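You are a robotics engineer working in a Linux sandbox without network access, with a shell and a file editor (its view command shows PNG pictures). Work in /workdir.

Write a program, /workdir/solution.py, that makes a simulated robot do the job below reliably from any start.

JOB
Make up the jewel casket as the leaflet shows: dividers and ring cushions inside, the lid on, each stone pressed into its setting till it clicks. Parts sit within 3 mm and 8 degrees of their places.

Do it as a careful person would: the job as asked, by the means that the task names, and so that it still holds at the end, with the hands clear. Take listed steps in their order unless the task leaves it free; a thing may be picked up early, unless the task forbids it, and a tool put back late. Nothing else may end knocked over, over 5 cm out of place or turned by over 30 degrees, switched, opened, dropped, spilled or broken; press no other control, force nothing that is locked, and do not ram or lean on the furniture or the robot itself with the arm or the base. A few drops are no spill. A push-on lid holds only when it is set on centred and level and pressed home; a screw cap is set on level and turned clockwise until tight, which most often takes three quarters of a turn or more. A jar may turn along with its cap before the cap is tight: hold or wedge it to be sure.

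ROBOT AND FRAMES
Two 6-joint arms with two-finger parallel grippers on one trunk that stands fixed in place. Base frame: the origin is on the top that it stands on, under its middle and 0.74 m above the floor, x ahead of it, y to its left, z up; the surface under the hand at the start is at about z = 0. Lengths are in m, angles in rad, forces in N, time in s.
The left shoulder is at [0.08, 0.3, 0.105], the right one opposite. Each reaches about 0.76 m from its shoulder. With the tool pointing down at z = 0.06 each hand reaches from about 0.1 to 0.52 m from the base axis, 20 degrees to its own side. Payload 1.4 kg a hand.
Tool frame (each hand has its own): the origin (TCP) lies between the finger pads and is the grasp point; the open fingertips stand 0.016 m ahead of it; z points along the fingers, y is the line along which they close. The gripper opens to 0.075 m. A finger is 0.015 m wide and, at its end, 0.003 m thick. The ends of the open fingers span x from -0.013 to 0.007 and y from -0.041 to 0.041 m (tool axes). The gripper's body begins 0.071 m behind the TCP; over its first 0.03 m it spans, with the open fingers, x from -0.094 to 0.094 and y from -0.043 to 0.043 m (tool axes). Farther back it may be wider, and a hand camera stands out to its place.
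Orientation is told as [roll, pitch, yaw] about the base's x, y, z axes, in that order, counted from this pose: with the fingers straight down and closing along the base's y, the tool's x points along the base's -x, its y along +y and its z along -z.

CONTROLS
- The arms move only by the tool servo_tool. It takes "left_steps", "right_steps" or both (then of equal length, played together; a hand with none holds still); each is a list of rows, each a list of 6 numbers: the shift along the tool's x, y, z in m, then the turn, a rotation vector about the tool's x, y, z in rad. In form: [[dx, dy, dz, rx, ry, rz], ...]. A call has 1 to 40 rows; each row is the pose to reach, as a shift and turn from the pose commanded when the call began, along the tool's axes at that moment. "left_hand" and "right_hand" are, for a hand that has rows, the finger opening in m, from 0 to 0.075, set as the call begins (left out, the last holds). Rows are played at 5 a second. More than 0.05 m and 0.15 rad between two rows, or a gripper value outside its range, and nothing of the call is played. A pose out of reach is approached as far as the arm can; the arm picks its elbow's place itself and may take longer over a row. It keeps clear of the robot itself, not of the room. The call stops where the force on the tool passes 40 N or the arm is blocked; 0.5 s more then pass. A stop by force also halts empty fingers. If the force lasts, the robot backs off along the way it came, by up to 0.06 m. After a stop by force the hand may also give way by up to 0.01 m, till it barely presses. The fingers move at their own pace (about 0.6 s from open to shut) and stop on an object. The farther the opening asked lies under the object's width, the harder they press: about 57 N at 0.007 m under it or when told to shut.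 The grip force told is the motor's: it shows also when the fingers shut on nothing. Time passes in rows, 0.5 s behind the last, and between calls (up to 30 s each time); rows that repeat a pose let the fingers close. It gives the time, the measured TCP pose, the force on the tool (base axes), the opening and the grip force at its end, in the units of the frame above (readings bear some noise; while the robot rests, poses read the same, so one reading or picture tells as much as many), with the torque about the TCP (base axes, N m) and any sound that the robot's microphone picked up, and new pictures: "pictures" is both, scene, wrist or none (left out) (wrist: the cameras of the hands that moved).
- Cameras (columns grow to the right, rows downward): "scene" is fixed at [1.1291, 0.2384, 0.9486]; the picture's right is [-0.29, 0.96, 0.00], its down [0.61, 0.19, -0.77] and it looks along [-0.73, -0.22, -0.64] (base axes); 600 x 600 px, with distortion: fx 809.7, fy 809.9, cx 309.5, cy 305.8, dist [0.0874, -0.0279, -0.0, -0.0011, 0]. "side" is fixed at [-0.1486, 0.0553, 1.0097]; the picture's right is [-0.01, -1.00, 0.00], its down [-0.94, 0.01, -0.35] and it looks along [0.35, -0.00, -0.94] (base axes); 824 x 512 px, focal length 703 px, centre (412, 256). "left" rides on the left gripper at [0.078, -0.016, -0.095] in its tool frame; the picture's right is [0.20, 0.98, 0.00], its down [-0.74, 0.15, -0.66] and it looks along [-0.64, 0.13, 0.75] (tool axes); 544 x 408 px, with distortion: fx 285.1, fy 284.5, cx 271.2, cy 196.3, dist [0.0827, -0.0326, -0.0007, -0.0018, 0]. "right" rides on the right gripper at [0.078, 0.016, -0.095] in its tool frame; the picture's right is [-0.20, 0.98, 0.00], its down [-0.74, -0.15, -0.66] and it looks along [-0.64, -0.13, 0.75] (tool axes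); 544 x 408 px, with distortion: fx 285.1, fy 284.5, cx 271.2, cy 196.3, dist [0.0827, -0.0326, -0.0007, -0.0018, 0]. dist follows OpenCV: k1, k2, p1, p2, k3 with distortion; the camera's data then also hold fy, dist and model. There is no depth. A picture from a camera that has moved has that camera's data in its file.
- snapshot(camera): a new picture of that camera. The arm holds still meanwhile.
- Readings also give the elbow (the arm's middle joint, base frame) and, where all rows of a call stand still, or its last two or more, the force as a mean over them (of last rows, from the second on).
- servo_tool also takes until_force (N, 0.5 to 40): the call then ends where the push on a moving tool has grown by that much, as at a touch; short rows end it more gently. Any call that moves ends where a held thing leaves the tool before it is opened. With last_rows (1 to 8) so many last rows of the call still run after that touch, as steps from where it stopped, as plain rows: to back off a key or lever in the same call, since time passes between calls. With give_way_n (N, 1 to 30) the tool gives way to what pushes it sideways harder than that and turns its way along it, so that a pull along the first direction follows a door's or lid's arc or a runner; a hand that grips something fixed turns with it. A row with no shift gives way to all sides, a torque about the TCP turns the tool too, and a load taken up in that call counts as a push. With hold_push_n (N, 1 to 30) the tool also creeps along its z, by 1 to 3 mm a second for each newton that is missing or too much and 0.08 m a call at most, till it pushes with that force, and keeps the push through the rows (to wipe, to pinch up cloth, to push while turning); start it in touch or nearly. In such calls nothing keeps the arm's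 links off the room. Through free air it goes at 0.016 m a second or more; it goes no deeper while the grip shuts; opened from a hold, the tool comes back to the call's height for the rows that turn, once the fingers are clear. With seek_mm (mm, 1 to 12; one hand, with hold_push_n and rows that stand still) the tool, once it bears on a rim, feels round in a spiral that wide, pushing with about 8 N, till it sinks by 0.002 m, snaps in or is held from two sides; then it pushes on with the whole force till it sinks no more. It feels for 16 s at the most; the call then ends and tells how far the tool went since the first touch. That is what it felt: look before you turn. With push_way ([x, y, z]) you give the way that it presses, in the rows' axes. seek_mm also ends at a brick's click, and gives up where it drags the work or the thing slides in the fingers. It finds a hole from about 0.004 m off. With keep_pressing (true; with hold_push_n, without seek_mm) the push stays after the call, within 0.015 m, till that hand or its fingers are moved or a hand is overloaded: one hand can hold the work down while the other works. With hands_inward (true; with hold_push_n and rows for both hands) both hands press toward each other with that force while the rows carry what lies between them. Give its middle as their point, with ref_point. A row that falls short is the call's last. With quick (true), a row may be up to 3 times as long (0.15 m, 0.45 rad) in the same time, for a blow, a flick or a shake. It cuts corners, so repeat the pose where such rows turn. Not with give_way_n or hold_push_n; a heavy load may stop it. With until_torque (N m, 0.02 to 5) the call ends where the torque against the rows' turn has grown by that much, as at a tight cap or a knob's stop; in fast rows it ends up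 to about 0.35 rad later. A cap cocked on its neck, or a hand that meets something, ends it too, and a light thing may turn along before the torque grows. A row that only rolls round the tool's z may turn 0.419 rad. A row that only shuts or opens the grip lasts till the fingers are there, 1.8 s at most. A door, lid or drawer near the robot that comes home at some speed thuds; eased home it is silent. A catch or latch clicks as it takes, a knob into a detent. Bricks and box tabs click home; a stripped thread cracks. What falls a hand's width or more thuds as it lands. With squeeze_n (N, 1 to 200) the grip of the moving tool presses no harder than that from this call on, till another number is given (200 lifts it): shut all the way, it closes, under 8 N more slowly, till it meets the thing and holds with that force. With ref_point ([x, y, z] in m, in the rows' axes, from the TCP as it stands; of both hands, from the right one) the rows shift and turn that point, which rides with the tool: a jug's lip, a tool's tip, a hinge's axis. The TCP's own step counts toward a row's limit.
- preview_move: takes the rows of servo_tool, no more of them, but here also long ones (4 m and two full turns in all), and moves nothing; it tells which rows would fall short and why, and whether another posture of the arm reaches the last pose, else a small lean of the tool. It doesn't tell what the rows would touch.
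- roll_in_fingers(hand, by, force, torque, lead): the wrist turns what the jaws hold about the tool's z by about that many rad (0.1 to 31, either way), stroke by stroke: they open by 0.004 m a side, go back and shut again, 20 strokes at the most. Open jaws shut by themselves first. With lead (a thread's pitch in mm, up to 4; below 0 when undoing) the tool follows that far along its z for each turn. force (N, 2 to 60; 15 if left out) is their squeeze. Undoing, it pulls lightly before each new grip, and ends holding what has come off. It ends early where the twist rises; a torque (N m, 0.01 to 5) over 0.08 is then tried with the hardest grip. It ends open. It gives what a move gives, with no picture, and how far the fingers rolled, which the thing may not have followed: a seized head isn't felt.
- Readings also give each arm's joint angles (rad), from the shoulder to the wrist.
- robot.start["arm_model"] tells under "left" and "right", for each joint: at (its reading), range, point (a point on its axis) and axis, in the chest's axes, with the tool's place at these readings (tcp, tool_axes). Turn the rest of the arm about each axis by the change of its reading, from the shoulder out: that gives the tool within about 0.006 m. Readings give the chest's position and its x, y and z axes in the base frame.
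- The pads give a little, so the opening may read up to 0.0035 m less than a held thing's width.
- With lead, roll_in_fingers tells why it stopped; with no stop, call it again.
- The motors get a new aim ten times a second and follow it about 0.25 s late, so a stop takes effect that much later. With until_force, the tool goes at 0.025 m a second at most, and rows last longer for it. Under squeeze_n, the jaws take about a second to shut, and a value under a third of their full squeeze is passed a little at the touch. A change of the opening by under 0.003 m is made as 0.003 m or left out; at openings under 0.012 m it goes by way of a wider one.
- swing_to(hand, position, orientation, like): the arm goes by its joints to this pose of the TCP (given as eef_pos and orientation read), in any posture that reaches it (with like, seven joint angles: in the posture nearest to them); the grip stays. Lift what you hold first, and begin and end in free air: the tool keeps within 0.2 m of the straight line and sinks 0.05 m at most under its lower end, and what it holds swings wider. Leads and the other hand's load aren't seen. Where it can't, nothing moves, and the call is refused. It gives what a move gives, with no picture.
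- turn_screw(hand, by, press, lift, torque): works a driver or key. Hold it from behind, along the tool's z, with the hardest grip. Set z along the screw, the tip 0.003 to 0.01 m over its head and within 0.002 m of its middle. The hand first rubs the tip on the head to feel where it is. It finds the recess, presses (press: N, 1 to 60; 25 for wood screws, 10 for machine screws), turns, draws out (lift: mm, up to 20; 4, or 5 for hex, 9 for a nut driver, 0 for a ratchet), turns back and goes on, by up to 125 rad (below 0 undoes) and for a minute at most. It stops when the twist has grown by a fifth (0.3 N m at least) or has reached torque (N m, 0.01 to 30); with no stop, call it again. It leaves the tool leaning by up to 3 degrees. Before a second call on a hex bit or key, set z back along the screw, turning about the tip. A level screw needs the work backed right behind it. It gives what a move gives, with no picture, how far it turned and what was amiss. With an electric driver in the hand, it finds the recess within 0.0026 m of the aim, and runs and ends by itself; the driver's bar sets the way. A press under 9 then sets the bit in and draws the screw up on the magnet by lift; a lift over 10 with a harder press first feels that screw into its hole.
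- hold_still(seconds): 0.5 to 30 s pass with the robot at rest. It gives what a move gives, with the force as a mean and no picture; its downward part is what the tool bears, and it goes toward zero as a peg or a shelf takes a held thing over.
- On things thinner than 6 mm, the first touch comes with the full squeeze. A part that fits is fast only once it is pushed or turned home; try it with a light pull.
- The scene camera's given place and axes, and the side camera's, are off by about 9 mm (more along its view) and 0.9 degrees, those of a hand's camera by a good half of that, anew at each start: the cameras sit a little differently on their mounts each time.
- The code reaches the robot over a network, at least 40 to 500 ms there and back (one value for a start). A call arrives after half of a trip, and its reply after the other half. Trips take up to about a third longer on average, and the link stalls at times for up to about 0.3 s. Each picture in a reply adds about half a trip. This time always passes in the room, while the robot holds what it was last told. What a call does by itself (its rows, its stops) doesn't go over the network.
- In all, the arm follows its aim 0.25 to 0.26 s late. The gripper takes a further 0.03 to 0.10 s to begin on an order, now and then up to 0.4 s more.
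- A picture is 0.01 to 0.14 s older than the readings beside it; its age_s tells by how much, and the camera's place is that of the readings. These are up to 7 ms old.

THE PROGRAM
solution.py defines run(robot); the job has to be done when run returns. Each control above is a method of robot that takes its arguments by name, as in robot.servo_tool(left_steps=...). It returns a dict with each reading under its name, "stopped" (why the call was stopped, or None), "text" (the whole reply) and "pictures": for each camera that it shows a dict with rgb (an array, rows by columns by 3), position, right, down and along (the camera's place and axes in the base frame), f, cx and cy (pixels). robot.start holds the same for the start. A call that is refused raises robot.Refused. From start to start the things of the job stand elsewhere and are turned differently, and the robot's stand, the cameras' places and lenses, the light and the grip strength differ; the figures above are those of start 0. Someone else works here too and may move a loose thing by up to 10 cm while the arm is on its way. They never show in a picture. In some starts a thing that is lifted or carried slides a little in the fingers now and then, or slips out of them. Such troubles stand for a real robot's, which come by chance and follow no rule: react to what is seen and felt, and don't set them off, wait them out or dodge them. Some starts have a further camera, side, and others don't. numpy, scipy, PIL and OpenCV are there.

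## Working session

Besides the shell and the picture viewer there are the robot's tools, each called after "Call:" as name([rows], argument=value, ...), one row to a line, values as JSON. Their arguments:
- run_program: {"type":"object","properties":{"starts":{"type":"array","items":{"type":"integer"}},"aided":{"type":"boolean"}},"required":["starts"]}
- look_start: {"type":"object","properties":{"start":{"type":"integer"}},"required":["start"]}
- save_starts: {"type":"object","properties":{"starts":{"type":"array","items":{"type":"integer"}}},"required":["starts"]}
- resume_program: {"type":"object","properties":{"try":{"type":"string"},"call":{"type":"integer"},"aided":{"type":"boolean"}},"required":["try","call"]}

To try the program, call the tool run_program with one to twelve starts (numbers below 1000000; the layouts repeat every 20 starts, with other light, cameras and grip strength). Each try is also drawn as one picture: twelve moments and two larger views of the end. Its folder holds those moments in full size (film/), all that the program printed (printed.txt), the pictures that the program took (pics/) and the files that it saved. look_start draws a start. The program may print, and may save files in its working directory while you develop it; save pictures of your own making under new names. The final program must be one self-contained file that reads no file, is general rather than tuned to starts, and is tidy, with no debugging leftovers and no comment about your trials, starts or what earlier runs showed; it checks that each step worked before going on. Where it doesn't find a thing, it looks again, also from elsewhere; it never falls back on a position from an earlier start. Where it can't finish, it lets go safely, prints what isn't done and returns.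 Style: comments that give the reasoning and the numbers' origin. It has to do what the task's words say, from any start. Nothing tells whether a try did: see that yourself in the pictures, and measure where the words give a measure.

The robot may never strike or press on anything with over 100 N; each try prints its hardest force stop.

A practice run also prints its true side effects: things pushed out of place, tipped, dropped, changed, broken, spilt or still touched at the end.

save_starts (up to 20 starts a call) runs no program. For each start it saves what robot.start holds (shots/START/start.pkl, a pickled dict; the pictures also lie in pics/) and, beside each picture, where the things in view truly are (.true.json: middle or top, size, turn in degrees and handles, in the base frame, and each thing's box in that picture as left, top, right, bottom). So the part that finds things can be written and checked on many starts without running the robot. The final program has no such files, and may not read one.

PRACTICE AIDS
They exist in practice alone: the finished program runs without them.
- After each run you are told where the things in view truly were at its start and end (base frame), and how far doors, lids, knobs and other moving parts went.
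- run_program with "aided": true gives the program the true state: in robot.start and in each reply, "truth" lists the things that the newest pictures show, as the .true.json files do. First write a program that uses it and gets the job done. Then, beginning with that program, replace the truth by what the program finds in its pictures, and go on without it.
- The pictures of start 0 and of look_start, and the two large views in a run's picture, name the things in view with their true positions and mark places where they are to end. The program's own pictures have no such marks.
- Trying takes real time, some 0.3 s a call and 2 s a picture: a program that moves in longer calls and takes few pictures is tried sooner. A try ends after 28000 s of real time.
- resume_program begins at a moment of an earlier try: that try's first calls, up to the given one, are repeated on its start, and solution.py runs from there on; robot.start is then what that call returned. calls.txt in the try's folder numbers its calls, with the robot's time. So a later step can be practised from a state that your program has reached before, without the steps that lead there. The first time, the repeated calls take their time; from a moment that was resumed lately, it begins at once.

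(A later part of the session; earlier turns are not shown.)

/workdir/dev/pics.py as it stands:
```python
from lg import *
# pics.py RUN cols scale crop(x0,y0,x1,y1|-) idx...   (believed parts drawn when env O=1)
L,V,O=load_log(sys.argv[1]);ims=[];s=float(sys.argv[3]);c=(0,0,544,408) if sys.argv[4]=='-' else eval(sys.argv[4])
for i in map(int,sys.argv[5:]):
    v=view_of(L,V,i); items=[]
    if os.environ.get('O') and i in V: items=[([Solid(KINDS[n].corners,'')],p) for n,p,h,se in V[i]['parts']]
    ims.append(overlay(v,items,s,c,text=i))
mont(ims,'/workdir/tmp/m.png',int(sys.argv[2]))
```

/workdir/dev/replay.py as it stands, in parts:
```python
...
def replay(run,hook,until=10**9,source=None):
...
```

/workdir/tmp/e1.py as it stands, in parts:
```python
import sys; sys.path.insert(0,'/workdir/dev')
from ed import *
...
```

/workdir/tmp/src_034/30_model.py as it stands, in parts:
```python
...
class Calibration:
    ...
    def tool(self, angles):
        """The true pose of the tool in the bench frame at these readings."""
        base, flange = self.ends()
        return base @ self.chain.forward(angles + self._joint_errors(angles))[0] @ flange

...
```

```bash
cd /workdir; cp -r src tmp/src_034; f(){ grep -v -e preview -e 'casket lid' -e mount -e ' track ' runs/034_start$1/trace.txt | awk -v a=$2 -v b=$3 '$1>=a && $1<=b' | cut -c1-200; }; f 125 712 812; echo; f 25 765 900
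```

```text
 712       lower r d[ 0.3 -1.0  3.4] r[-0.3  0.2 -0.2] F[ 0.8 -0.4 -0.4] sunk=4.0 aside=[0.0 0.0 0.0]
 713       lower r d[1.0 0.2 1.9] r[ 0.1 -0.1 -0.2] F[0.8 0.6 0.3] sunk=1.5 aside=[0.0 0.0 0.0]
 714       lower r d[ 1.1 -0.3 -0.1] r[ 0.1 -0.1 -0.3] F[-1.6 -1.3 -0.6] sunk=2.0 aside=[0.0 0.0 0.0]
 715       press r d[ 0.7 -0.3  0.5] r[ 0.4 -0.5  0.2] F[ 0.6 -0.3  3.3] force=3 heard=
 716       press r d[ 0.8 -0.2  0.1] r[ 0.2 -0.4  0.0] F[ 0.0 -1.0  8.3] force=8 heard=
 717       press r d[ 1.0 -0.1 -0.2] r[-0.0 -0.2  0.0] F[-1.0 -1.2 12.8] force=13 heard=
 718 !! stopped=None heard=snap
 718       press r d[ 0.9 -0.1 -1.4] r[-0.3 -0.2 -0.3] F[-0.2 -1.7 16.0] force=18 heard=snap
 718   in r d[ 0.9 -0.1 -1.4] r[-0.3 -0.2 -0.3] at[-30  50  67]
 721       gap want=18.3 before=18.3 now=18.3
 724   done est[-29.9  49.9  56.2] y90 t0 true[-30  50  56] y-80 t0 miss=0.4
 724 ** turquoise: fitted
 724 take kind=carnelian at=[-139.0  -35.5    7.0]
 724   pick r d[108.2  85.6  42.2] r[-0.7  0.7 -7.7] at[-31  50  92] est[-139.0  -35.5    7.0] y0 t0 true[-139  -35    7] y105 t0 score=3.53 lean=0 gap=30.0
 729     locate kind=carnelian planes=[36] cost=11 margin=61 tilt=0
 729   pick l d[113.7 531.2 111.6] r[  4.5  13.2 109.0] at[-27 500 163] est[-139.7  -33.8    7.2] y105 t0 true[-139  -35    7] y105 t0 score=2.66 lean=12 gap=21.5
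 737     locate kind=carnelian planes=[36, 36] cost=25 margin=67 tilt=0
 738   pick l d[-3.9 -1.5 -3.2] r[-0.3 -0.0 -1.9] at[-143  -34   48] est[-138.8  -35.0    7.3] y106 t0 true[-139  -35    7] y105 t0 score=2.65 lean=12 gap=21.5
 740       lower l d[1.0 0.8 9.5] r[ 0.4 -0.1  0.2] F[-0.8 -1.7 -0.1] sunk=2.2 aside=[0.0 0.0 0.0]
 741       lower l d[1.2 0.7 6.2] r[-0.1 -0.1  0.2] F[-0.8  3.5 -0.7] sunk=3.4 aside=[0.0 0.0 0.0]
 742       lower l d[1.0 0.4 6.0] r[-0.1  0.0  0.1] F[-0.7 -0.4  0.9] sunk=0.2 aside=[0.0 0.0 0.0]
 743       lower l d[0.5 0.2 5.6] r[-0.1 -0.0  0.2] F[-0.4  2.6  1.1] sunk=0.4 aside=[0.0 0.0 0.0]
 744       lower l d[0.3 0.1 5.3] r[-0.1 -0.0  0.0] F[ 0.0 -0.9  2.3] sunk=0.4 aside=[0.0 0.0 0.0]
 745       lower l d[-0.0 -0.1  5.1] r[-0.0  0.2 -0.1] F[-1.5  5.0  1.8] sunk=0.2 aside=[0.0 0.0 0.0]
 745 ** carnelian: the fingers came down on something
 748 take kind=carnelian at=[-138.8  -35.0    7.3]
 748   pick r d[  98.8 -272.2  108.1] r[  19.0  -24.7 -137.5] at[ -42 -302  158] est[-138.8  -35.0    7.3] y106 t0 true[-139  -35    7] y105 t0 score=2.0 lean=24 gap=18.2
 754     locate kind=carnelian planes=[33] cost=10 margin=56 tilt=0
 754   pick l d[110.4 529.0 107.3] r[  5.4  12.9 110.5] at[-28 497 158] est[-138.0  -34.7    6.9] y103 t0 true[-139  -35    7] y105 t0 score=0.37 lean=12 gap=18.2
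 761     locate kind=carnelian planes=[33, 34] cost=21 margin=50 tilt=0
 762   pick l d[ 0.4 -1.0 -1.5] r[-0.0 -0.2 -1.8] at[-139  -33   49] est[-138.6  -35.2    7.1] y105 t0 true[-139  -35    7] y105 t0 score=0.64 lean=12 gap=21.5
 767     locate kind=carnelian planes=[33, 34] cost=22 margin=87 tilt=0
 768   pick l d[-0.9 -1.5  0.3] r[ 0.2  0.1 -0.6] at[-140  -34   51] est[-138.6  -35.3    7.1] y106 t0 true[-139  -35    7] y105 t0 score=0.64 lean=12 gap=21.5
 770       lower l d[-0.7  0.1  9.2] r[ 0.0  0.1 -0.0] F[-0.7 -2.0  0.3] sunk=1.1 aside=[0.0 0.0 0.0]
 771       lower l d[0.1 0.6 7.5] r[-0.1  0.1  0.1] F[-0.6 -0.5 -0.4] sunk=1.7 aside=[0.0 0.0 0.0]
 772       lower l d[-0.1 -0.8  6.1] r[-0.1  0.0 -0.1] F[ 0.5  0.4 -0.7] sunk=1.4 aside=[0.0 0.0 0.0]
 773       lower l d[ 0.2 -0.6  5.4] r[-0.2  0.1  0.0] F[ 0.3 -1.4  2.8] sunk=0.7 aside=[0.0 0.0 0.0]
 774       lower l d[ 0.2 -0.4  5.2] r[-0.6 -0.0  0.1] F[ 0.3 -0.7  3.0] sunk=0.2 aside=[0.0 0.0 0.0]
 775       lower l d[ 0.0 -0.5  5.2] r[-0.1  0.1  0.2] F[-1.0  2.1  0.7] sunk=-0.0 aside=[0.0 0.0 0.0]
 776       lower l d[ 0.3 -0.5  4.9] r[ 0.2 -0.0  0.2] F[-0.5 -0.7  2.7] sunk=0.2 aside=[0.0 0.0 0.0]
 777       lower l d[-0.6  0.0  4.6] r[ 0.1  0.1 -0.2] F[-0.2 -3.6  5.3] sunk=0.4 aside=[0.0 0.0 0.0]
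 777 ** carnelian: the fingers came down on something
 780 take kind=carnelian at=[-138.6  -35.3    7.1]
 780   pick r d[  95.5 -268.1  115.9] r[ -0.8   0.9 145.1] at[ -43 -303  166] est[-138.6  -35.3    7.1] y106 t0 true[-139  -35    7] y105 t0 score=0.15 lean=0 gap=37.00000000000001
 786     locate kind=carnelian planes=[35] cost=16 margin=43 tilt=0
 786   pick r d[ 1.7 -0.6 -0.5] r[-49.9  -4.0 162.9] at[-136  -35   50] est[-137.8  -34.6    7.0] y100 t0 true[-139  -35    7] y105 t0 score=-0.08 lean=0 gap=38.0
 792     locate kind=carnelian planes=[35, 36] cost=46 margin=78 tilt=0
 792   pick r d[ 1.6 -1.1  0.7] r[ 0.2 -0.1 87.8] at[-139  -36   51] est[-140.1  -34.4    7.3] y103 t0 true[-139  -35    7] y105 t0 score=2.46 lean=0 gap=18.2
 797     locate kind=carnelian planes=[35, 36, 36] cost=63 margin=42 tilt=0
 797   pick r d[ 0.6 -1.1  0.5] r[12.0  2.7 -1.2] at[-139  -33   51] est[-139.0  -34.5    7.2] y103 t0 true[-139  -35    7] y105 t0 score=2.28 lean=12 gap=18.2
 799       lower r d[-0.6  0.0  7.9] r[ 0.0 -0.2  0.1] F[-0.1 -0.1 -0.8] sunk=1.1 aside=[0.0 0.0 0.0]
 800       lower r d[-0.0  1.4  5.9] r[ 0.2 -0.2  0.1] F[-0.6 -0.5  1.1] sunk=2.0 aside=[0.0 0.0 0.0]
 801       lower r d[-0.6 -0.8  3.6] r[-0.1 -0.0  0.2] F[-1.0  1.0  1.1] sunk=2.3 aside=[0.0 0.0 0.0]
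 802       lower r d[-0.2  0.7  1.7] r[ 0.0 -0.0  0.2] F[-0.5 -0.1  1.2] sunk=1.9 aside=[0.0 0.0 0.0]
 803       lower r d[-0.3 -0.7  0.2] r[-0.2  0.2 -0.1] F[ 0.7 -0.1  0.3] sunk=1.6 aside=[0.0 0.0 0.0]
 805       gap want=0.0 before=12.3 now=12.3
 805   closed r d[-0.2 -0.5  0.0] r[-0.1  0.1 -0.1] at[-140  -32   21] gap=12.3 width=14.0
 807     in hand planes=22 cost=30
 807   hold est[-139.5  -33.8    6.8] y104 t0 true[-139  -35    7] y105 t0 slid=[ 0.4 -0.4  0.0  1.5  3.6 -0.7] gap=12.3
 808 put r d[-109.1  -34.9  -31.8] r[-0.3  0.3 13.6] at[-140  -32   38] seat=1

 765   done est[-30.0  49.3  56.2] y90 t0 true[-30  49  56] y-78 t0 miss=0.4
 765 ** turquoise: fitted
 765 take kind=carnelian at=[-139.2  -35.4    7.0]
 765   pick r d[110.3  85.2  44.1] r[-0.7  0.3 -0.0] at[-29  50  94] est[-139.2  -35.4    7.0] y0 t0 true[-139  -35    7] y105 t0 score=3.54 lean=0 gap=30.0
 770     locate kind=carnelian planes=[36] cost=13 margin=60 tilt=0
 770   pick l d[114.8 527.2 106.6] r[  4.6  13.8 109.1] at[-25 496 158] est[-139.5  -33.9    7.2] y105 t0 true[-139  -35    7] y105 t0 score=2.64 lean=12 gap=21.5
 778     locate kind=carnelian planes=[36, 36] cost=27 margin=21 tilt=0
 779   pick l d[-0.3 -0.9 -0.1] r[-0.1 -0.2 -0.9] at[-140  -33   51] est[-138.7  -34.9    7.2] y106 t0 true[-139  -35    7] y105 t0 score=2.65 lean=12 gap=21.5
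 781       lower l d[-0.9  0.5  8.8] r[0.3 0.1 0.2] F[ 0.0  1.4 -0.1] sunk=4.8 aside=[0.0 0.0 0.0]
 782       lower l d[-0.3 -1.4  7.2] r[-0.2  0.1  0.1] F[-0.3 -4.2  0.6] sunk=1.6 aside=[0.0 0.0 0.0]
 783       lower l d[-0.3 -0.7  4.2] r[-0.3  0.0  0.1] F[-0.1 -1.1  2.5] sunk=2.9 aside=[0.0 0.0 0.0]
 784       lower l d[-0.2 -0.7  3.7] r[-0.2  0.2 -0.2] F[-1.2  3.6 -0.8] sunk=0.6 aside=[0.0 0.0 0.0]
 785       lower l d[ 0.0 -0.8  3.7] r[-0.2 -0.0  0.1] F[-0.6  0.6  3.0] sunk=-0.0 aside=[0.0 0.0 0.0]
 786       lower l d[-0.2 -0.6  3.4] r[-0.2  0.2 -0.1] F[-1.5  0.0  3.5] sunk=0.3 aside=[0.0 0.0 0.0]
 787       lower l d[-0.2 -0.7  3.3] r[-0.1  0.1 -0.0] F[-1.1  2.0  2.8] sunk=0.1 aside=[0.0 0.0 0.0]
 787 ** carnelian: the fingers came down on something
 790 take kind=carnelian at=[-138.7  -34.9    7.2]
 790   pick r d[  95.7 -273.9  109.5] r[  17.9  -24.8 -136.8] at[ -45 -303  160] est[-138.7  -34.9    7.2] y106 t0 true[-139  -35    7] y105 t0 score=1.99 lean=24 gap=18.2
 796     locate kind=carnelian planes=[35] cost=11 margin=66 tilt=0
 796   pick l d[110.0 527.2 112.6] r[  5.7  12.6 111.4] at[-29 496 163] est[-138.1  -34.1    6.9] y102 t0 true[-139  -35    7] y105 t0 score=0.36 lean=12 gap=18.2
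 803     locate kind=carnelian planes=[35, 36] cost=31 margin=74 tilt=0
 803   pick r d[  98.4 -271.8  110.2] r[  18.0  -25.7 -137.1] at[ -42 -301  160] est[-138.8  -35.0    7.2] y105 t0 true[-139  -35    7] y105 t0 score=1.99 lean=24 gap=18.2
 810     locate kind=carnelian planes=[35, 36, 32] cost=37 margin=33 tilt=0
 810   pick l d[110.9 527.6 110.2] r[  5.0  12.5 107.6] at[-29 496 161] est[-138.7  -34.6    7.0] y106 t0 true[-139  -35    7] y105 t0 score=0.53 lean=12 gap=21.5
 817     locate kind=carnelian planes=[35, 32, 35] cost=42 margin=57 tilt=0
 817   pick r d[  94.1 -274.4  108.0] r[  17.4  -25.3 -137.2] at[ -46 -304  158] est[-138.8  -35.2    7.3] y106 t0 true[-139  -35    7] y105 t0 score=2.01 lean=24 gap=18.2
 824     locate kind=carnelian planes=[35, 35, 31] cost=34 margin=34 tilt=0
 824   pick r d[0.8 0.8 0.7] r[-0.1 -0.4  0.4] at[-139  -28   51] est[-138.7  -34.7    7.1] y106 t0 true[-139  -35    7] y105 t0 score=2.1 lean=24 gap=18.2
 826       lower r d[-0.4  0.1 10.1] r[-0.1  0.1  0.1] F[-0.3 -0.3  1.3] sunk=1.9 aside=[0.0 0.0 0.0]
 827       lower r d[-0.5 -0.4  7.3] r[0.1 0.0 0.0] F[ 1.0  1.0 -0.2] sunk=2.8 aside=[0.0 0.0 0.0]
 828       lower r d[ 0.2 -0.6  4.3] r[ 0.0  0.1 -0.1] F[-0.6 -0.1  0.4] sunk=3.0 aside=[0.0 0.0 0.0]
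 829       lower r d[ 0.0 -1.1  0.9] r[-0.7 -0.0 -0.1] F[-0.2  0.0 -0.3] sunk=3.4 aside=[0.0 0.0 0.0]
 830       lower r d[-0.2 -0.3 -0.2] r[-0.1 -0.0 -0.1] F[ 0.3  2.2 -0.1] sunk=1.1 aside=[0.0 0.0 0.0]
 832       gap want=0.0 before=12.2 now=12.2
 832   closed r d[-0.2 -0.6 -0.2] r[ 0.0 -0.1 -0.2] at[-140  -30   20] gap=12.2 width=14.0
 834     in hand planes=23 cost=12
 834   hold est[-139.2  -34.9    6.8] y105 t0 true[-139  -35    7] y105 t0 slid=[ 0.2 -0.3 -0.6  1.3 -2.5 -0.1] gap=12.2
 835 put r d[-169.6  -23.7  -31.1] r[  -0.0   -0.0 -164.6] at[-141  -29   38] seat=0
 841     in hand planes=18 cost=9
 841   hold est[29.6 -0.1 87.8] y-90 t0 true[30  0 89] y-90 t0 slid=[-0.1 -0.3 -0.5  0.9 -2.8 -0.1] gap=12.2
 844     in hand planes=17 cost=13
 844   hold est[29.0 -0.7 71.8] y-90 t0 true[29 -1 73] y-90 t0 slid=[-0.0 -0.3 -0.6  0.8 -4.3  0.2] gap=12.2
 845       lower r d[ 0.3 -0.2 11.7] r[-0.2  0.0 -0.1] F[1.5 0.1 0.3] sunk=3.1 aside=[0.0 0.0 0.0]
 846       lower r d[ 0.7 -0.0 10.0] r[-0.1 -0.0 -0.1] F[1.4 0.9 0.9] sunk=1.6 aside=[0.0 0.0 0.0]
 847       lower r d[-0.6  0.5  7.5] r[-0.1 -0.0  0.0] F[ 0.5 -0.2  0.0] sunk=2.6 aside=[0.0 0.0 0.0]
 848       lower r d[-0.7  0.3  4.7] r[-0.1 -0.0  0.1] F[0.3 1.0 0.6] sunk=2.8 aside=[0.0 0.0 0.0]
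 849       lower r d[0.1 0.2 2.7] r[-0.1 -0.0 -0.0] F[-0.8  0.0  1.7] sunk=2.0 aside=[0.0 0.0 0.0]
 850       lower r d[0.1 0.5 0.4] r[ 0.5 -0.0  0.1] F[-0.9 -1.2 -1.1] sunk=2.3 aside=[0.0 0.0 0.0]
 851       press r d[ 0.0 -0.4  0.4] r[-0.1 -0.1  0.1] F[-0.8 -1.4  1.8] force=3 heard=
 852       press r d[ 0.5 -1.0 -0.8] r[-0.4  0.0 -0.2] F[ 0.2 -0.4  8.5] force=8 heard=
 853       press r d[-0.3 -1.3 -1.5] r[-0.6  0.4 -0.1] F[ 0.0 -1.0 12.5] force=13 heard=
 854       press r d[-0.8 -1.7 -2.8] r[-0.7  0.2 -0.0] F[-1.5 -1.0 17.2] force=18 heard=
 855       press r d[-2.5 -2.5 -6.4] r[-0.9  0.8 -0.3] F[ 0.4 -1.2 19.7] force=23 heard=
 855   no click r d[-2.5 -2.5 -6.4] r[-0.9  0.8 -0.3] at[26 -9 62]
 855   in r d[-2.5 -2.5 -6.4] r[-0.9  0.8 -0.3] at[26 -9 62]
 858       gap want=18.2 before=18.5 now=18.5
 861   done est[28.9 -0.3 55.6] y90 t0 true[29  0 57] y-91 t0 miss=3.9
 861 ** carnelian: it has not clicked into its setting
 864 take kind=carnelian at=[28.9 -0.3 55.6]
 864   pick r d[-6.6 -9.2 13.8] r[  2.6 -34.9 176.2] at[ 22 -10 113] est[28.9 -0.3 55.6] y90 t0 true[29  0 57] y-91 t0 score=3.04 lean=0 gap=21.5
 868     locate kind=carnelian planes=[35] cost=5 margin=16 tilt=0
 868   pick r d[-1.9  0.8 -2.5] r[  18.8  -38.3 -127.8] at[29 -1 97] est[30.7 -1.6 56.1] y93 t0 true[29  0 57] y-91 t0 score=3.12 lean=0 gap=21.5
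 873     locate kind=carnelian planes=[35, 34] cost=55 margin=73 tilt=0
 873   pick r d[ 0.6 -2.7  0.2] r[ 0.3  0.1 -0.7] at[ 30  -1 100] est[29.4  1.6 56.9] y93 t0 true[29  0 57] y-91 t0 score=3.22 lean=0 gap=21.5
 875       lower r d[-0.2 -1.0  8.0] r[ 0.0  0.3 -0.2] F[1.0 1.2 0.5] sunk=4.0 aside=[0.0 0.0 0.0]
 876       lower r d[0.1 1.4 5.3] r[ 0.0 -0.1  0.3] F[-0.1  0.7  0.1] sunk=2.7 aside=[0.0 0.0 0.0]
 877       lower r d[-1.2 -0.6  1.5] r[-0.2  0.2  0.1] F[-3.5 -2.7 -1.2] sunk=3.7 aside=[0.0 0.0 0.0]
 878       lower r d[-0.5  0.1  1.9] r[-0.1  0.0  0.2] F[-1.3 -0.2 -0.6] sunk=-0.4 aside=[0.0 0.0 0.0]
 879       lower r d[-0.2  0.3  1.9] r[-0.1 -0.1  0.2] F[ 0.1 -0.1  0.2] sunk=-0.4 aside=[0.0 0.0 0.0]
 880       lower r d[ 0.7  1.1 -1.8] r[ 0.4  0.0 -0.1] F[1.6 1.6 0.4] sunk=3.3 aside=[0.0 0.0 0.0]
 882       lower r d[1.0 0.5 4.9] r[ 0.1 -0.2 -0.2] F[0.4 0.8 0.4] sunk=0.8 aside=[0.0 0.0 0.0]
 883       lower r d[-0.1 -0.7  2.6] r[ 0.0 -0.2  0.0] F[ 1.3 -0.1 -0.7] sunk=2.3 aside=[0.0 0.0 0.0]
 884       lower r d[-0.5 -0.4  2.5] r[ 0.0 -0.2  0.0] F[-0.3 -1.0 -0.5] sunk=0.1 aside=[0.0 0.0 0.0]
 885       lower r d[-0.3  0.1  1.1] r[0.0 0.1 0.0] F[-1.3  0.0 -0.5] sunk=1.4 aside=[0.0 0.0 0.0]
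 886       lower r d[ 0.2  1.1 -0.1] r[0.1 0.1 0.1] F[-0.9  0.0  0.8] sunk=1.2 aside=[0.0 0.0 0.0]
 888       gap want=0.0 before=12.5 now=12.5
 888   closed r d[ 0.2  1.0 -0.0] r[ 0.1  0.1 -0.0] at[30  3 70] gap=12.5 width=14.0
 890     in hand planes=21 cost=31
 890   hold est[29.3  1.8 57.0] y93 t0 true[29  0 57] y-89 t0 slid=[ 0.0 -0.2  0.3  0.7  4.2 -0.4] gap=12.5
 891 put r d[59.2  1.5 16.7] r[-0.3  0.4  3.8] at[29  2 86] seat=1
 896     in hand planes=25 cost=25
 896   hold est[-30.3   0.1  88.3] y90 t0 true[-30  -2  88] y-93 t0 slid=[ 0.3 -0.3  0.2  0.5  3.4  0.7] gap=12.5
 899     in hand planes=24 cost=23
 899   hold est[-30.8  -1.0  72.9] y90 t0 true[-31  -3  73] y-93 t0 slid=[ 0.0 -0.3  0.4  0.4  3.4  0.7] gap=12.5
 900       lower r d[-0.8 -0.5 11.8] r[ 0.0  0.2 -0.0] F[-1.6 -1.4 -1.2] sunk=2.9 aside=[0.0 0.0 0.0]
```

```bash
cd /workdir; O=1 python3 dev/pics.py 034_start25 3 2 150,60,420,280 844 861 868; cat dev/replay.py; cat src/25_blobs.py
```

```text
"""replay(run, hook, until): runs that try's own solution.py against its logged replies. hook(job_module, job, i) after each call."""
import sys,pickle,types,io,os,cv2,numpy as np
class Stop(BaseException): pass
def replay(run,hook,until=10**9,source=None):
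    L,V,O=pickle.load(open(f'/workdir/runs/{run}/log.pkl','rb'))
    m=types.ModuleType('sol'); exec(compile(open(source or f'/workdir/runs/{run}/solution.py').read(),'sol','exec'),m.__dict__)
    def dec(o):
        o=dict(o); o['pictures']={h:dict(p,rgb=cv2.imdecode(p['rgb'],1)) if 'rgb' in p else p for h,p in (o.get('pictures') or {}).items()}; return o
    class R:
        class Refused(Exception): pass
        start=dec(L[0][2]); i=0
        def __getattr__(s,n):
            def f(**k):
                if J: hook(m,J[0],R.i)
                R.i+=1
                if R.i>=len(L) or R.i>until: raise Stop
                assert L[R.i][0]==n,(R.i,n,L[R.i][0])
                return dec(L[R.i][2])
            return f
    J=[]; m.note=lambda *a,**k:None; m.print=lambda *a:None; m.Bench.look=m._look
    try:
        job=m.Job(R()); J.append(job); job.make_up()
    except Stop: pass
    return m,J[0],L


# ---------------------------------------------------------------- stones and cushions in pictures

# For each colour: its typical redness and blueness once the picture is balanced on the mat, the
# mix of the two that sets it off best from both mat and table, and a loose test that also takes in
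# the sides that mirror the table or are pale with sheen.
COLOURS = {
    'turquoise': ((-0.8, 0.0), (-1, 0), lambda red, blue: (red < -0.25) & (blue < 0.25)),
    'lapis': ((-0.25, 0.75), (-1, 3), lambda red, blue: blue > 0.08 + np.maximum(-red, 0) / 2),
    'amethyst': ((0.38, 0.6), (2, 3), lambda red, blue: (blue > 0.08) & (red > 0)),
    'carnelian': ((0.76, -0.62), (5, -4), lambda red, blue: (red > 0.6) & (blue < -0.2)),
    'cushion': ((0.7, 0.05), (1, 1),
                lambda red, blue: (red + blue > 0.17) & (red > 0.12) & (np.abs(blue + 0.06) < 0.32)),
}


def chroma(rgb):
    return np.stack([redness(rgb), blueness(rgb)], -1)


def colour_cue(mix):
    return lambda c: chroma(c) @ unit(np.array(mix)), 0.08, lambda inner, outer: True


CUES.update({name: colour_cue(mix) for name, (_, mix, _) in COLOURS.items()})


class Blob:
    """A patch of one colour, kept as the planes through the eye that touch it all round.
    The convex thing behind the patch touches each of these planes too."""

    WAYS = oval(1, 1, 36)

    def __init__(self, view, colour, pixels, vivid):
        self.view, self.eye = view, view.eye
        self.vivid = vivid  # whether its colour leaves no doubt; glare can bleach it
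        self.fill = len(pixels) / (cv2.contourArea(cv2.convexHull(pixels.astype(np.int32))) + 1)
        # The outermost pixels in each direction are moved onto the exact edge.
        lead = pixels @ self.WAYS.T
        weight = np.exp(2 * (lead - lead.max(0)))
        rim = weight.T @ pixels / weight.sum(0)[:, None]
        rim += self.WAYS * (lead.max(0) - (rim * self.WAYS).sum(1))[:, None]
        offset, found = find_edges(view, colour, rim, self.WAYS, 2.5)
        rim += self.WAYS * np.where(found, offset, 0)[:, None]
        rays = view.rays(rim)
        self.ray = unit(rays.mean(0))
        self.radius = length(rays - self.ray).mean()  # as an angle
        normals = unit(np.cross(rays, view.rays(rim + self.WAYS[:, ::-1] * (1, -1))))
        normals *= np.sign(((rays - self.ray) * normals).sum(1, keepdims=True))
        clear = found & view.shows(rim[:, None] + oval(1.5, 1.5, 4), 2).all(1)
        self.rays, self.normals = rays[clear], normals[clear]

    def before(self, obstacles, middle):
        """The blob without the planes where its patch ends at something that stands before it."""
        points = self.eye + self.rays * length(middle - self.eye)
        clear = np.ones(len(points), bool)
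        for obstacle in obstacles:
            if obstacle.top > middle[2]:
                clear &= ~obstacle.hides(points, self.eye, 1.5 * MM)
        other = copy.copy(self)
        other.rays, other.normals = self.rays[clear], self.normals[clear]
        return other

    def at_height(self, height):
        return self.eye + self.ray * (height - self.eye[2]) / self.ray[2]

    def miss(self, point):
        """How far the patch's middle lies beside a point."""
        return length(np.cross(point - self.eye, self.ray))

    @property
    def whole(self):
        return len(self.normals) / len(self.WAYS)


def find_blobs(view, colour):
    if colour in view.blobs:
        return view.blobs[colour]
    typical, _, test = COLOURS[colour]
    tints = chroma(cv2.GaussianBlur(view.rgb, (0, 0), 0.7))
    mask = (test(tints[..., 0], tints[..., 1]) & (view.blocked == 0)).astype(np.uint8)
    square = np.ones((3, 3), np.uint8)
    mask = cv2.morphologyEx(mask, cv2.MORPH_OPEN, square)
    count, labels = cv2.connectedComponents(cv2.dilate(mask, square))  # bridges the cushion's slit
    labels *= mask
    blobs = view.blobs[colour] = []
    for label in np.flatnonzero(np.bincount(labels.ravel(), minlength=count)[1:] >= 30) + 1:
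        pixels = np.argwhere(labels == label)
        vivid = length(np.median(tints[tuple(pixels.T)], axis=0) - typical) < 0.38
        blobs.append(Blob(view, colour, pixels[:, ::-1].astype(float), vivid))
    return blobs


def crossing(blobs, near):
    """The point that best lies behind the middles of all blobs; along a single one, near decides."""
    across = np.array([np.eye(3) - np.outer(blob.ray, blob.ray) for blob in blobs])
    pull = sum(part @ (blob.eye - near) for part, blob in zip(across, blobs))
    return near + np.linalg.solve(across.sum(0) + 0.01 * np.eye(3), pull)


def fit_blobs(corners, blobs, guesses, covariance, floors=None):
    """Moves a convex shape from each guess until it touches the planes of some blobs.

    Each guess also counts as a measurement, with the covariance of a shift of the shape's middle
    and of a turn about it, both along the bench's axes.
    Each patch may be swollen or shrunk by blur, and each view but the last, which is the one that
    the arm steers by, shifted by about 0.7 mm. Given the heights of some floors, the shape's
    lowest corner is drawn to the nearest one.
    Gives the poses and their costs (robust sums of squared errors, in standard deviations).
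    """
    normals = np.vstack([blob.normals for blob in blobs])
    eyes = np.vstack([np.tile(blob.eye, (len(blob.normals), 1)) for blob in blobs])
    owner = np.repeat(np.eye(len(blobs)), [len(blob.normals) for blob in blobs], axis=0)
    pixel = np.linalg.norm(guesses[0][:3, 3] - eyes, axis=1) / 285
    nuisance = np.hstack([owner[:, :-1] * column[:, None] * 0.7 * MM for column in normals.T]
                         + [owner * pixel[:, None] / 3])
    # Glossy rims mirror what is behind them, so patches come out small: by half a pixel on top,
    # and by more, and less evenly, on the underside.
    under = np.clip(0.3 - 2 * normals[:, 2], 0, 1)
    noise = (0.5 + 0.7 * under) * pixel
    heights = (normals * eyes).sum(1) + (0.5 + 0.6 * under) * pixel
    if floors is not None:  # one more plane, which no view's errors affect
        normals, noise, heights = np.vstack([normals, -UP]), np.r_[noise, 0.4 * MM], np.r_[heights, 0]
        nuisance = np.vstack([nuisance, np.zeros(nuisance.shape[1])])
    prior = np.eye(6 + nuisance.shape[1])
    prior[:6, :6] = np.linalg.inv(covariance)
    guesses = np.array(guesses)
    state, middle = np.zeros((len(guesses), len(prior))), corners.mean(0)
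    for width in (8, 6, 4, 3, 2, 2, 2, 2, 2):
        places = pose(turn=state[:, 3:6]) @ guesses
        middles = apply(guesses, middle) + state[:, :3]
        places[:, :3, 3] += middles - apply(places, middle)
        arms = (corners - middle) @ places[:, :3, :3].swapaxes(1, 2)
        lead = normals @ arms.swapaxes(1, 2)
        # A softened maximum, so that the touching point glides along faces and does not jump.
        touch = np.exp((lead - lead.max(2, keepdims=True)) / (0.15 * MM))
        touch = touch @ arms / touch.sum(2, keepdims=True)
        error = lead.max(2) + middles @ normals.T - heights + state[:, 6:] @ nuisance.T
        if floors is not None:
            gaps = error[:, -1:] + floors
            error[:, -1] = np.take_along_axis(gaps, np.abs(gaps).argmin(1)[:, None], 1)[:, 0]
        slope = np.concatenate([np.broadcast_to(normals, touch.shape), np.cross(touch, normals),
                                np.broadcast_to(nuisance, (len(state), *nuisance.shape))], 2)
        ratio = (error / noise / width) ** 2
        costs = width ** 2 * np.log1p(ratio).sum(1) + ((state @ prior) * state).sum(1)
        pull = (slope / (noise ** 2 * (1 + ratio))[..., None]).transpose(0, 2, 1)
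        state -= np.linalg.solve(pull @ slope + prior,
                                 pull @ error[..., None] + (state @ prior)[..., None])[..., 0]
    return places, costs
```

View /workdir/tmp/m.png

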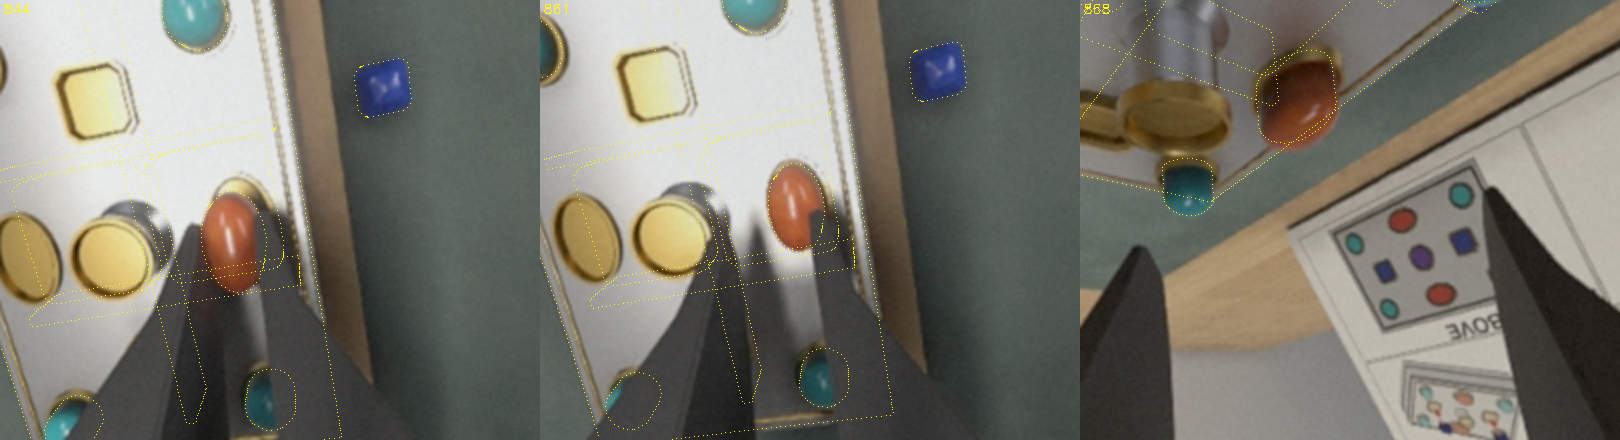

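```bash
cd /workdir; grep -l "came down" runs/03[3-4]*/trace.txt runs/02[0-9]*/trace.txt | while read f; do echo $f $(grep "came down" $f | awk '{print $1 $3}'); done; ls runs/034_start125; cat > tmp/fm.py <<'EOF'
import sys,pickle; sys.path.insert(0,'/workdir/dev')
from replay import *
run=sys.argv[1]; idx=list(map(int,sys.argv[2:])); out={}
def hook(m,job,i):
    if i in idx:
        out[i]=[(a.side,a.tool,a.gap) for a in job.bench.arms if a.tool[2,3]<.04]
replay(run,hook,max(idx)+1)
pickle.dump(out,open(f'/workdir/tmp/fm_{run}.pkl','wb'))
EOF
(python3 tmp/fm.py 034_start125 741 743 745 773 777 803; python3 tmp/fm.py 034_start40 709 792 793 794) & (python3 tmp/fm.py 034_start25 783 787 830;  python3 tmp/fm.py 033_start45 175 176 177 ; python3 tmp/fm.py 033_start105 98 99 100;  python3 tmp/fm.py 033_start85 108 109 110; python3 tmp/fm.py 032_start25 98 99 100 101); wait; ls tmp/fm_*; f(){ grep -v -e preview -e 'casket lid' -e mount -e ' track ' runs/034_start$1/trace.txt | awk -v a=$2 -v b=$3 '$1>=a && $1<=b' | cut -c1-200; }; f 40 690 815 | grep -v -e ' new ' -e glimpse;
```

```text
runs/033_start45/trace.txt 131the
runs/034_start125/trace.txt 745carnelian: 777carnelian:
runs/034_start25/trace.txt 787carnelian:
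runs/034_start40/trace.txt 794carnelian:
runs/022_start56/trace.txt 762cushion:
runs/022_start59/trace.txt 787turquoise:
runs/023_start44/trace.txt 879lapis:
runs/023_start46/trace.txt 693carnelian: 730carnelian:
runs/023_start47/trace.txt 811turquoise:
runs/024_start125/trace.txt 605turquoise: 623turquoise: 643turquoise: 661turquoise: 679turquoise: 729turquoise: 760turquoise: 784turquoise: 832turquoise: 855turquoise: 881turquoise:
runs/024_start60/trace.txt 745carnelian:
runs/026_start25/trace.txt 61the 84the 136the 191the
runs/026_start45/trace.txt 56the
runs/026_start65/trace.txt 58the 85the 105the 126the 204the
calls.txt
film
film.png
log.pkl
pics
printed.txt
solution.py
trace.txt
tmp/fm_034_start125.pkl
tmp/fm_034_start25.pkl
tmp/fm_034_start40.pkl
 695     locate kind=carnelian planes=[36] cost=12 margin=62 tilt=0
 695   pick l d[ 1.6 -0.5 -2.5] r[-21.9  25.9  -0.4] at[-148  -97   48] est[-149.8  -96.7    7.1] y40 t0 true[-149  -96    7] y39 t0 score=3.47 lean=0 gap=30.0
 700     locate kind=carnelian planes=[36, 36] cost=32 margin=70 tilt=0
 700   pick l d[-2.0  1.3  0.5] r[0.1 0.0 2.9] at[-151  -95   51] est[-149.5  -96.7    7.0] y38 t0 true[-149  -96    7] y39 t0 score=3.54 lean=0 gap=30.0
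 702       lower l d[-0.0  0.3  7.1] r[ 0.1 -0.0  0.0] F[ 0.7 -0.4  0.6] sunk=3.3 aside=[0.0 0.0 0.0]
 703       lower l d[ 0.1 -0.3  6.3] r[-0.0 -0.0  0.0] F[-0.2 -0.3  0.2] sunk=0.8 aside=[0.0 0.0 0.0]
 704       lower l d[-0.1  0.5  3.6] r[ 0.1  0.0 -0.0] F[ 0.8 -1.3  0.5] sunk=2.7 aside=[0.0 0.0 0.0]
 705       lower l d[ 0.2 -0.3  2.4] r[-0.2  0.0  0.0] F[0.0 0.2 0.5] sunk=1.2 aside=[0.0 0.0 0.0]
 706       lower l d[0.0 0.4 0.5] r[-0.0 -0.0  0.0] F[-0.1  0.4 -0.3] sunk=1.8 aside=[0.0 0.0 0.0]
 707       lower l d[0.0 0.2 0.3] r[-0.0 -0.0  0.0] F[-1.4 -0.5  0.5] sunk=0.2 aside=[0.0 0.0 0.0]
 709       gap want=0.0 before=0.0 now=0.0
 709   closed l d[ 0.2 -0.5 -0.0] r[-0.2 -0.0  0.1] at[-149  -97   20] gap=0.0 width=14.0
 711       gap want=30.0 before=30.0 now=30.0
 711 ** carnelian: the fingers closed on nothing
 714 take kind=carnelian at=[-149.5  -96.7    7.0]
 714   pick r d[ 100.7 -305.3  109.5] r[  1.2  -2.3 -72.3] at[ -49 -402  160] est[-149.5  -96.7    7.0] y38 t0 true[-149  -96    7] y39 t0 score=3.42 lean=0 gap=30.0
 721     lost kind=carnelian at=[-149.5  -96.7    7.0]
 721 ** carnelian: it is no longer where it was
 724 take kind=carnelian at=[-174.4  -11.0    7.0]
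 724   pick l d[122.0 412.5 108.6] r[ 0.4 -2.0 34.1] at[-52 402 159] est[-174.4  -11.0    7.0] y0 t0 true[-175  -12    7] y31 t0 score=3.47 lean=0 gap=30.0
 731     locate kind=carnelian planes=[36] cost=7 margin=45 tilt=0
 731   pick r d[ 125.0 -389.3  109.9] r[  0.3  -1.8 -63.9] at[ -52 -402  160] est[-176.7  -12.5    7.1] y30 t0 true[-175  -12    7] y31 t0 score=3.42 lean=0 gap=30.0
 738     locate kind=carnelian planes=[36, 36] cost=19 margin=64 tilt=0
 738   pick r d[-0.8  1.0 -0.4] r[ 0.2 -0.1 -1.1] at[-175  -10   50] est[-174.7  -11.5    7.4] y31 t0 true[-175  -12    7] y31 t0 score=3.54 lean=0 gap=30.0
 740       lower r d[-0.2  0.4 10.4] r[ 0.0 -0.1 -0.2] F[0.1 2.3 1.0] sunk=2.5 aside=[0.0 0.0 0.0]
 741       lower r d[-0.7 -1.3  7.3] r[-0.1 -0.0 -0.0] F[-0.2 -0.3 -0.8] sunk=3.1 aside=[0.0 0.0 0.0]
 742       lower r d[-0.0 -0.2  5.0] r[ 0.0 -0.1  0.1] F[ 0.2 -0.8  1.0] sunk=2.3 aside=[0.0 0.0 0.0]
 743       lower r d[-0.8  0.6  1.7] r[-0.1  0.4  0.4] F[-0.3 -2.3  0.3] sunk=3.4 aside=[0.0 0.0 0.0]
 744       lower r d[0.2 0.7 0.6] r[ 0.0  0.0 -0.1] F[0.7 0.9 0.1] sunk=1.0 aside=[0.0 0.0 0.0]
 745       lower r d[-0.6 -0.5 -0.3] r[-0.2  0.1  0.0] F[1.5 2.6 0.7] sunk=0.9 aside=[0.0 0.0 0.0]
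 747       gap want=0.0 before=12.5 now=12.5
 747   closed r d[-0.1 -1.1 -0.9] r[-0.3  0.1 -0.0] at[-175  -13   20] gap=12.5 width=14.0
 749     in hand planes=22 cost=164
 749   hold est[-174.2  -12.0    7.4] y31 t0 true[-175  -12    7] y31 t0 slid=[ 1.7 -0.2  2.5  0.3 21.5  0.7] gap=12.5
 750 put r d[-144.6  -11.2  -31.7] r[ -0.5  -0.2 -58.3] at[-175  -13   37] seat=1
 755     in hand planes=19 cost=25
 755   hold est[-31.6  -1.8  88.0] y90 t0 true[-32  -1  88] y89 t0 slid=[-1.0 -0.1  0.6 -0.0  5.1  0.8] gap=12.5
 758     in hand planes=20 cost=15
 758   hold est[-29.3  -1.0  73.6] y90 t0 true[-30   0  73] y89 t0 slid=[-1.3 -0.1  0.8  0.0  4.0  0.4] gap=12.5
 759       lower r d[ 1.2 -0.9 11.8] r[-0.3 -0.1 -0.2] F[0.8 0.9 1.4] sunk=3.8 aside=[0.0 0.0 0.0]
 760       lower r d[ 0.5 -1.5  8.3] r[-0.2 -0.1 -0.1] F[-1.7 -4.8 -1.1] sunk=3.5 aside=[0.0 0.0 0.0]
 761       lower r d[0.4 0.2 7.4] r[ 0.0 -0.2  0.0] F[-0.3 -0.7  0.2] sunk=0.9 aside=[0.0 0.0 0.0]
 762       lower r d[-0.2 -0.0  4.7] r[ 0.0 -0.0  0.0] F[0.8 0.0 0.5] sunk=2.7 aside=[0.0 0.0 0.0]
 763       lower r d[-0.2  0.2  2.6] r[0.1 0.0 0.0] F[ 0.3 -1.1  0.0] sunk=2.1 aside=[0.0 0.0 0.0]
 764       lower r d[-0.1  0.3  1.0] r[ 0.2 -0.0  0.0] F[0.5 0.2 0.4] sunk=1.6 aside=[0.0 0.0 0.0]
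 765       lower r d[ 0.3  0.3 -0.1] r[ 0.2 -0.0  0.1] F[-0.1  0.7  1.8] sunk=1.1 aside=[0.0 0.0 0.0]
 766       press r d[-0.2  0.5  1.0] r[ 0.2 -0.0  0.0] F[-0.3  0.6  6.7] force=3 heard=
 767       press r d[-0.2  0.5  0.7] r[ 0.2  0.0 -0.1] F[ 0.6  1.3 11.0] force=8 heard=
 768       press r d[-0.6  1.0  0.4] r[ 0.2  0.1 -0.0] F[-0.6 -0.3 13.3] force=13 heard=
 769 !! stopped=None heard=snap
 769       press r d[-0.5  1.0 -1.1] r[0.2 0.1 0.0] F[-0.6  1.0 19.3] force=18 heard=snap
 769   in r d[-0.5  1.0 -1.1] r[0.2 0.1 0.0] at[-31  -2  68]
 772       gap want=18.5 before=18.3 now=18.3
 775   done est[-30.3  -1.6  56.3] y90 t0 true[-31  -1  56] y89 t0 miss=0.5
 775 ** carnelian: fitted
 775 take kind=carnelian at=[ -96.0 -313.9   19.0]
 775   pick r d[ 57.8 312.5  35.0] r[ 28.1 -27.9  86.6] at[-30  -1  95] est[ -96.0 -313.9   19.0] y0 t0 true[-101 -319    7] y158 t0 score=0.14 lean=36 gap=30.0
 780     locate kind=carnelian planes=[36] cost=10 margin=8 tilt=0
 780   pick r d[ 5.5 13.8 30.7] r[-34.4 -14.5  51.9] at[ -96 -314   79] est[-100.6 -319.3    6.9] y161 t0 true[-101 -319    7] y158 t0 score=-0.97 lean=36 gap=37.00000000000001
 785     locate kind=carnelian planes=[27, 33] cost=11 margin=19 tilt=0
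 786   pick r d[1.0 0.9 1.8] r[0.6 0.2 3.6] at[-101 -326   50] est[-100.9 -318.7    7.0] y158 t0 true[-101 -319    7] y158 t0 score=-1.1 lean=36 gap=37.00000000000001
 788       lower r d[-0.8 -1.0  8.3] r[ 0.0  0.2 -0.0] F[-0.2 -0.4 -0.4] sunk=1.8 aside=[0.0 0.0 0.0]
 789       lower r d[ 0.5 -0.3  5.6] r[-0.2 -0.3 -0.5] F[-0.9 -0.2  1.1] sunk=2.7 aside=[0.0 0.0 0.0]
 790       lower r d[0.2 0.1 3.9] r[ 0.7  0.2 -0.3] F[-0.8 -0.1  1.9] sunk=1.7 aside=[0.0 0.0 0.0]
 791       lower r d[0.2 0.3 4.0] r[ 0.1 -0.1 -0.2] F[ 0.1 -3.6  2.6] sunk=-0.1 aside=[0.0 0.0 0.0]
 792       lower r d[0.0 0.4 3.9] r[ 0.3 -0.1 -0.2] F[-0.2 -2.8  5.8] sunk=0.0 aside=[0.0 0.0 0.0]
 793       lower r d[0.0 0.2 3.7] r[ 0.4  0.1 -0.1] F[-0.6 -3.0  6.7] sunk=0.2 aside=[0.0 0.0 0.0]
 794       lower r d[0.2 0.4 3.7] r[0.1 0.1 0.2] F[-1.3 -3.8  6.0] sunk=-0.1 aside=[0.0 0.0 0.0]
 794 ** carnelian: the fingers came down on something
 798 take kind=carnelian at=[-100.9 -318.7    7.0]
 799   pick r d[ 44.2 -13.6  64.1] r[ 18.0   0.2 -14.4] at[ -56 -337  115] est[-100.9 -318.7    7.0] y158 t0 true[-101 -319    7] y158 t0 score=-1.45 lean=18 gap=24.2
 803     locate kind=carnelian planes=[30] cost=4 margin=11 tilt=0
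 803   pick r d[ 1.6  4.0 -3.6] r[ -22.8   31.2 -105.4] at[ -97 -319   47] est[-100.7 -319.0    6.9] y160 t0 true[-101 -319    7] y158 t0 score=-1.2 lean=17 gap=29.5
 808     locate kind=carnelian planes=[30, 35] cost=61 margin=14 tilt=20
 809   pick r d[ 0.2 -3.1 -2.9] r[ 11.5  -1.3 -12.1] at[ -98 -321   50] est[-100.9 -317.8    9.0] y145 t20 true[-101 -319    7] y158 t0 score=-0.79 lean=18 gap=36.00000000000001
 814     locate kind=carnelian planes=[30, 35, 31] cost=82 margin=19 tilt=0
 814   pick r d[ 2.4  4.3 -1.6] r[  0.4   2.5 127.6] at[ -98 -318   49] est[-100.9 -318.4    7.3] y153 t0 true[-101 -319    7] y158 t0 score=-0.98 lean=18 gap=36.00000000000001Traceback (most recent call last):
  File "/workdir/tmp/fm.py", line 7, in <module>
    replay(run,hook,max(idx)+1)
    ~~~~~~^^^^^^^^^^^^^^^^^^^^^
  File "/workdir/dev/replay.py", line 22, in replay
    job=m.Job(R()); J.append(job); job.make_up()
                                   ~~~~~~~~~~~^^
  File "sol", line 2202, in make_up
  File "sol", line 2210, in _fit_one
  File "sol", line 2254, in _take
  File "sol", line 1733, in go
  File "sol", line 1184, in travel
  File "sol", line 1142, in move
  File "sol", line 1130, in _fly
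  File "sol", line 1122, in _follow
  File "sol", line 1104, in send
  File "/workdir/dev/replay.py", line 17, in f
    assert L[R.i][0]==n,(R.i,n,L[R.i][0])
           ^^^^^^^^^^^^
AssertionError: (44, 'servo_tool', 'hold_still')
Traceback (most recent call last):
  File "/workdir/tmp/fm.py", line 7, in <module>
    replay(run,hook,max(idx)+1)
    ~~~~~~^^^^^^^^^^^^^^^^^^^^^
  File "/workdir/dev/replay.py", line 22, in replay
    job=m.Job(R()); J.append(job); job.make_up()
                                   ~~~~~~~~~~~^^
  File "sol", line 2202, in make_up
  File "sol", line 2210, in _fit_one
  File "sol", line 2254, in _take
  File "sol", line 1733, in go
  File "sol", line 1184, in travel
  File "sol", line 1142, in move
  File "sol", line 1130, in _fly
  File "sol", line 1122, in _follow
  File "sol", line 1104, in send
  File "/workdir/dev/replay.py", line 17, in f
    assert L[R.i][0]==n,(R.i,n,L[R.i][0])
           ^^^^^^^^^^^^
AssertionError: (41, 'servo_tool', 'hold_still')
Traceback (most recent call last):
  File "/workdir/tmp/fm.py", line 7, in <module>
    replay(run,hook,max(idx)+1)
    ~~~~~~^^^^^^^^^^^^^^^^^^^^^
  File "/workdir/dev/replay.py", line 22, in replay
    job=m.Job(R()); J.append(job); job.make_up()
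                                   ~~~~~~~~~~~^^
  File "sol", line 2202, in make_up
  File "sol", line 2210, in _fit_one
  File "sol", line 2254, in _take
  File "sol", line 1733, in go
  File "sol", line 1184, in travel
  File "sol", line 1142, in move
  File "sol", line 1130, in _fly
  File "sol", line 1122, in _follow
  File "sol", line 1104, in send
  File "/workdir/dev/replay.py", line 17, in f
    assert L[R.i][0]==n,(R.i,n,L[R.i][0])
           ^^^^^^^^^^^^
AssertionError: (50, 'servo_tool', 'hold_still')
Traceback (most recent call last):
  File "/workdir/tmp/fm.py", line 7, in <module>
    replay(run,hook,max(idx)+1)
    ~~~~~~^^^^^^^^^^^^^^^^^^^^^
  File "/workdir/dev/replay.py", line 22, in replay
    job=m.Job(R()); J.append(job); job.make_up()
                                   ~~~~~~~~~~~^^
  File "sol", line 2202, in make_up
  File "sol", line 2210, in _fit_one
  File "sol", line 2254, in _take
  File "sol", line 1733, in go
  File "sol", line 1184, in travel
  File "sol", line 1142, in move
  File "sol", line 1130, in _fly
  File "sol", line 1122, in _follow
  File "sol", line 1104, in send
  File "/workdir/dev/replay.py", line 17, in f
    assert L[R.i][0]==n,(R.i,n,L[R.i][0])
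           ^^^^^^^^^^^^
AssertionError: (46, 'servo_tool', 'hold_still')
```

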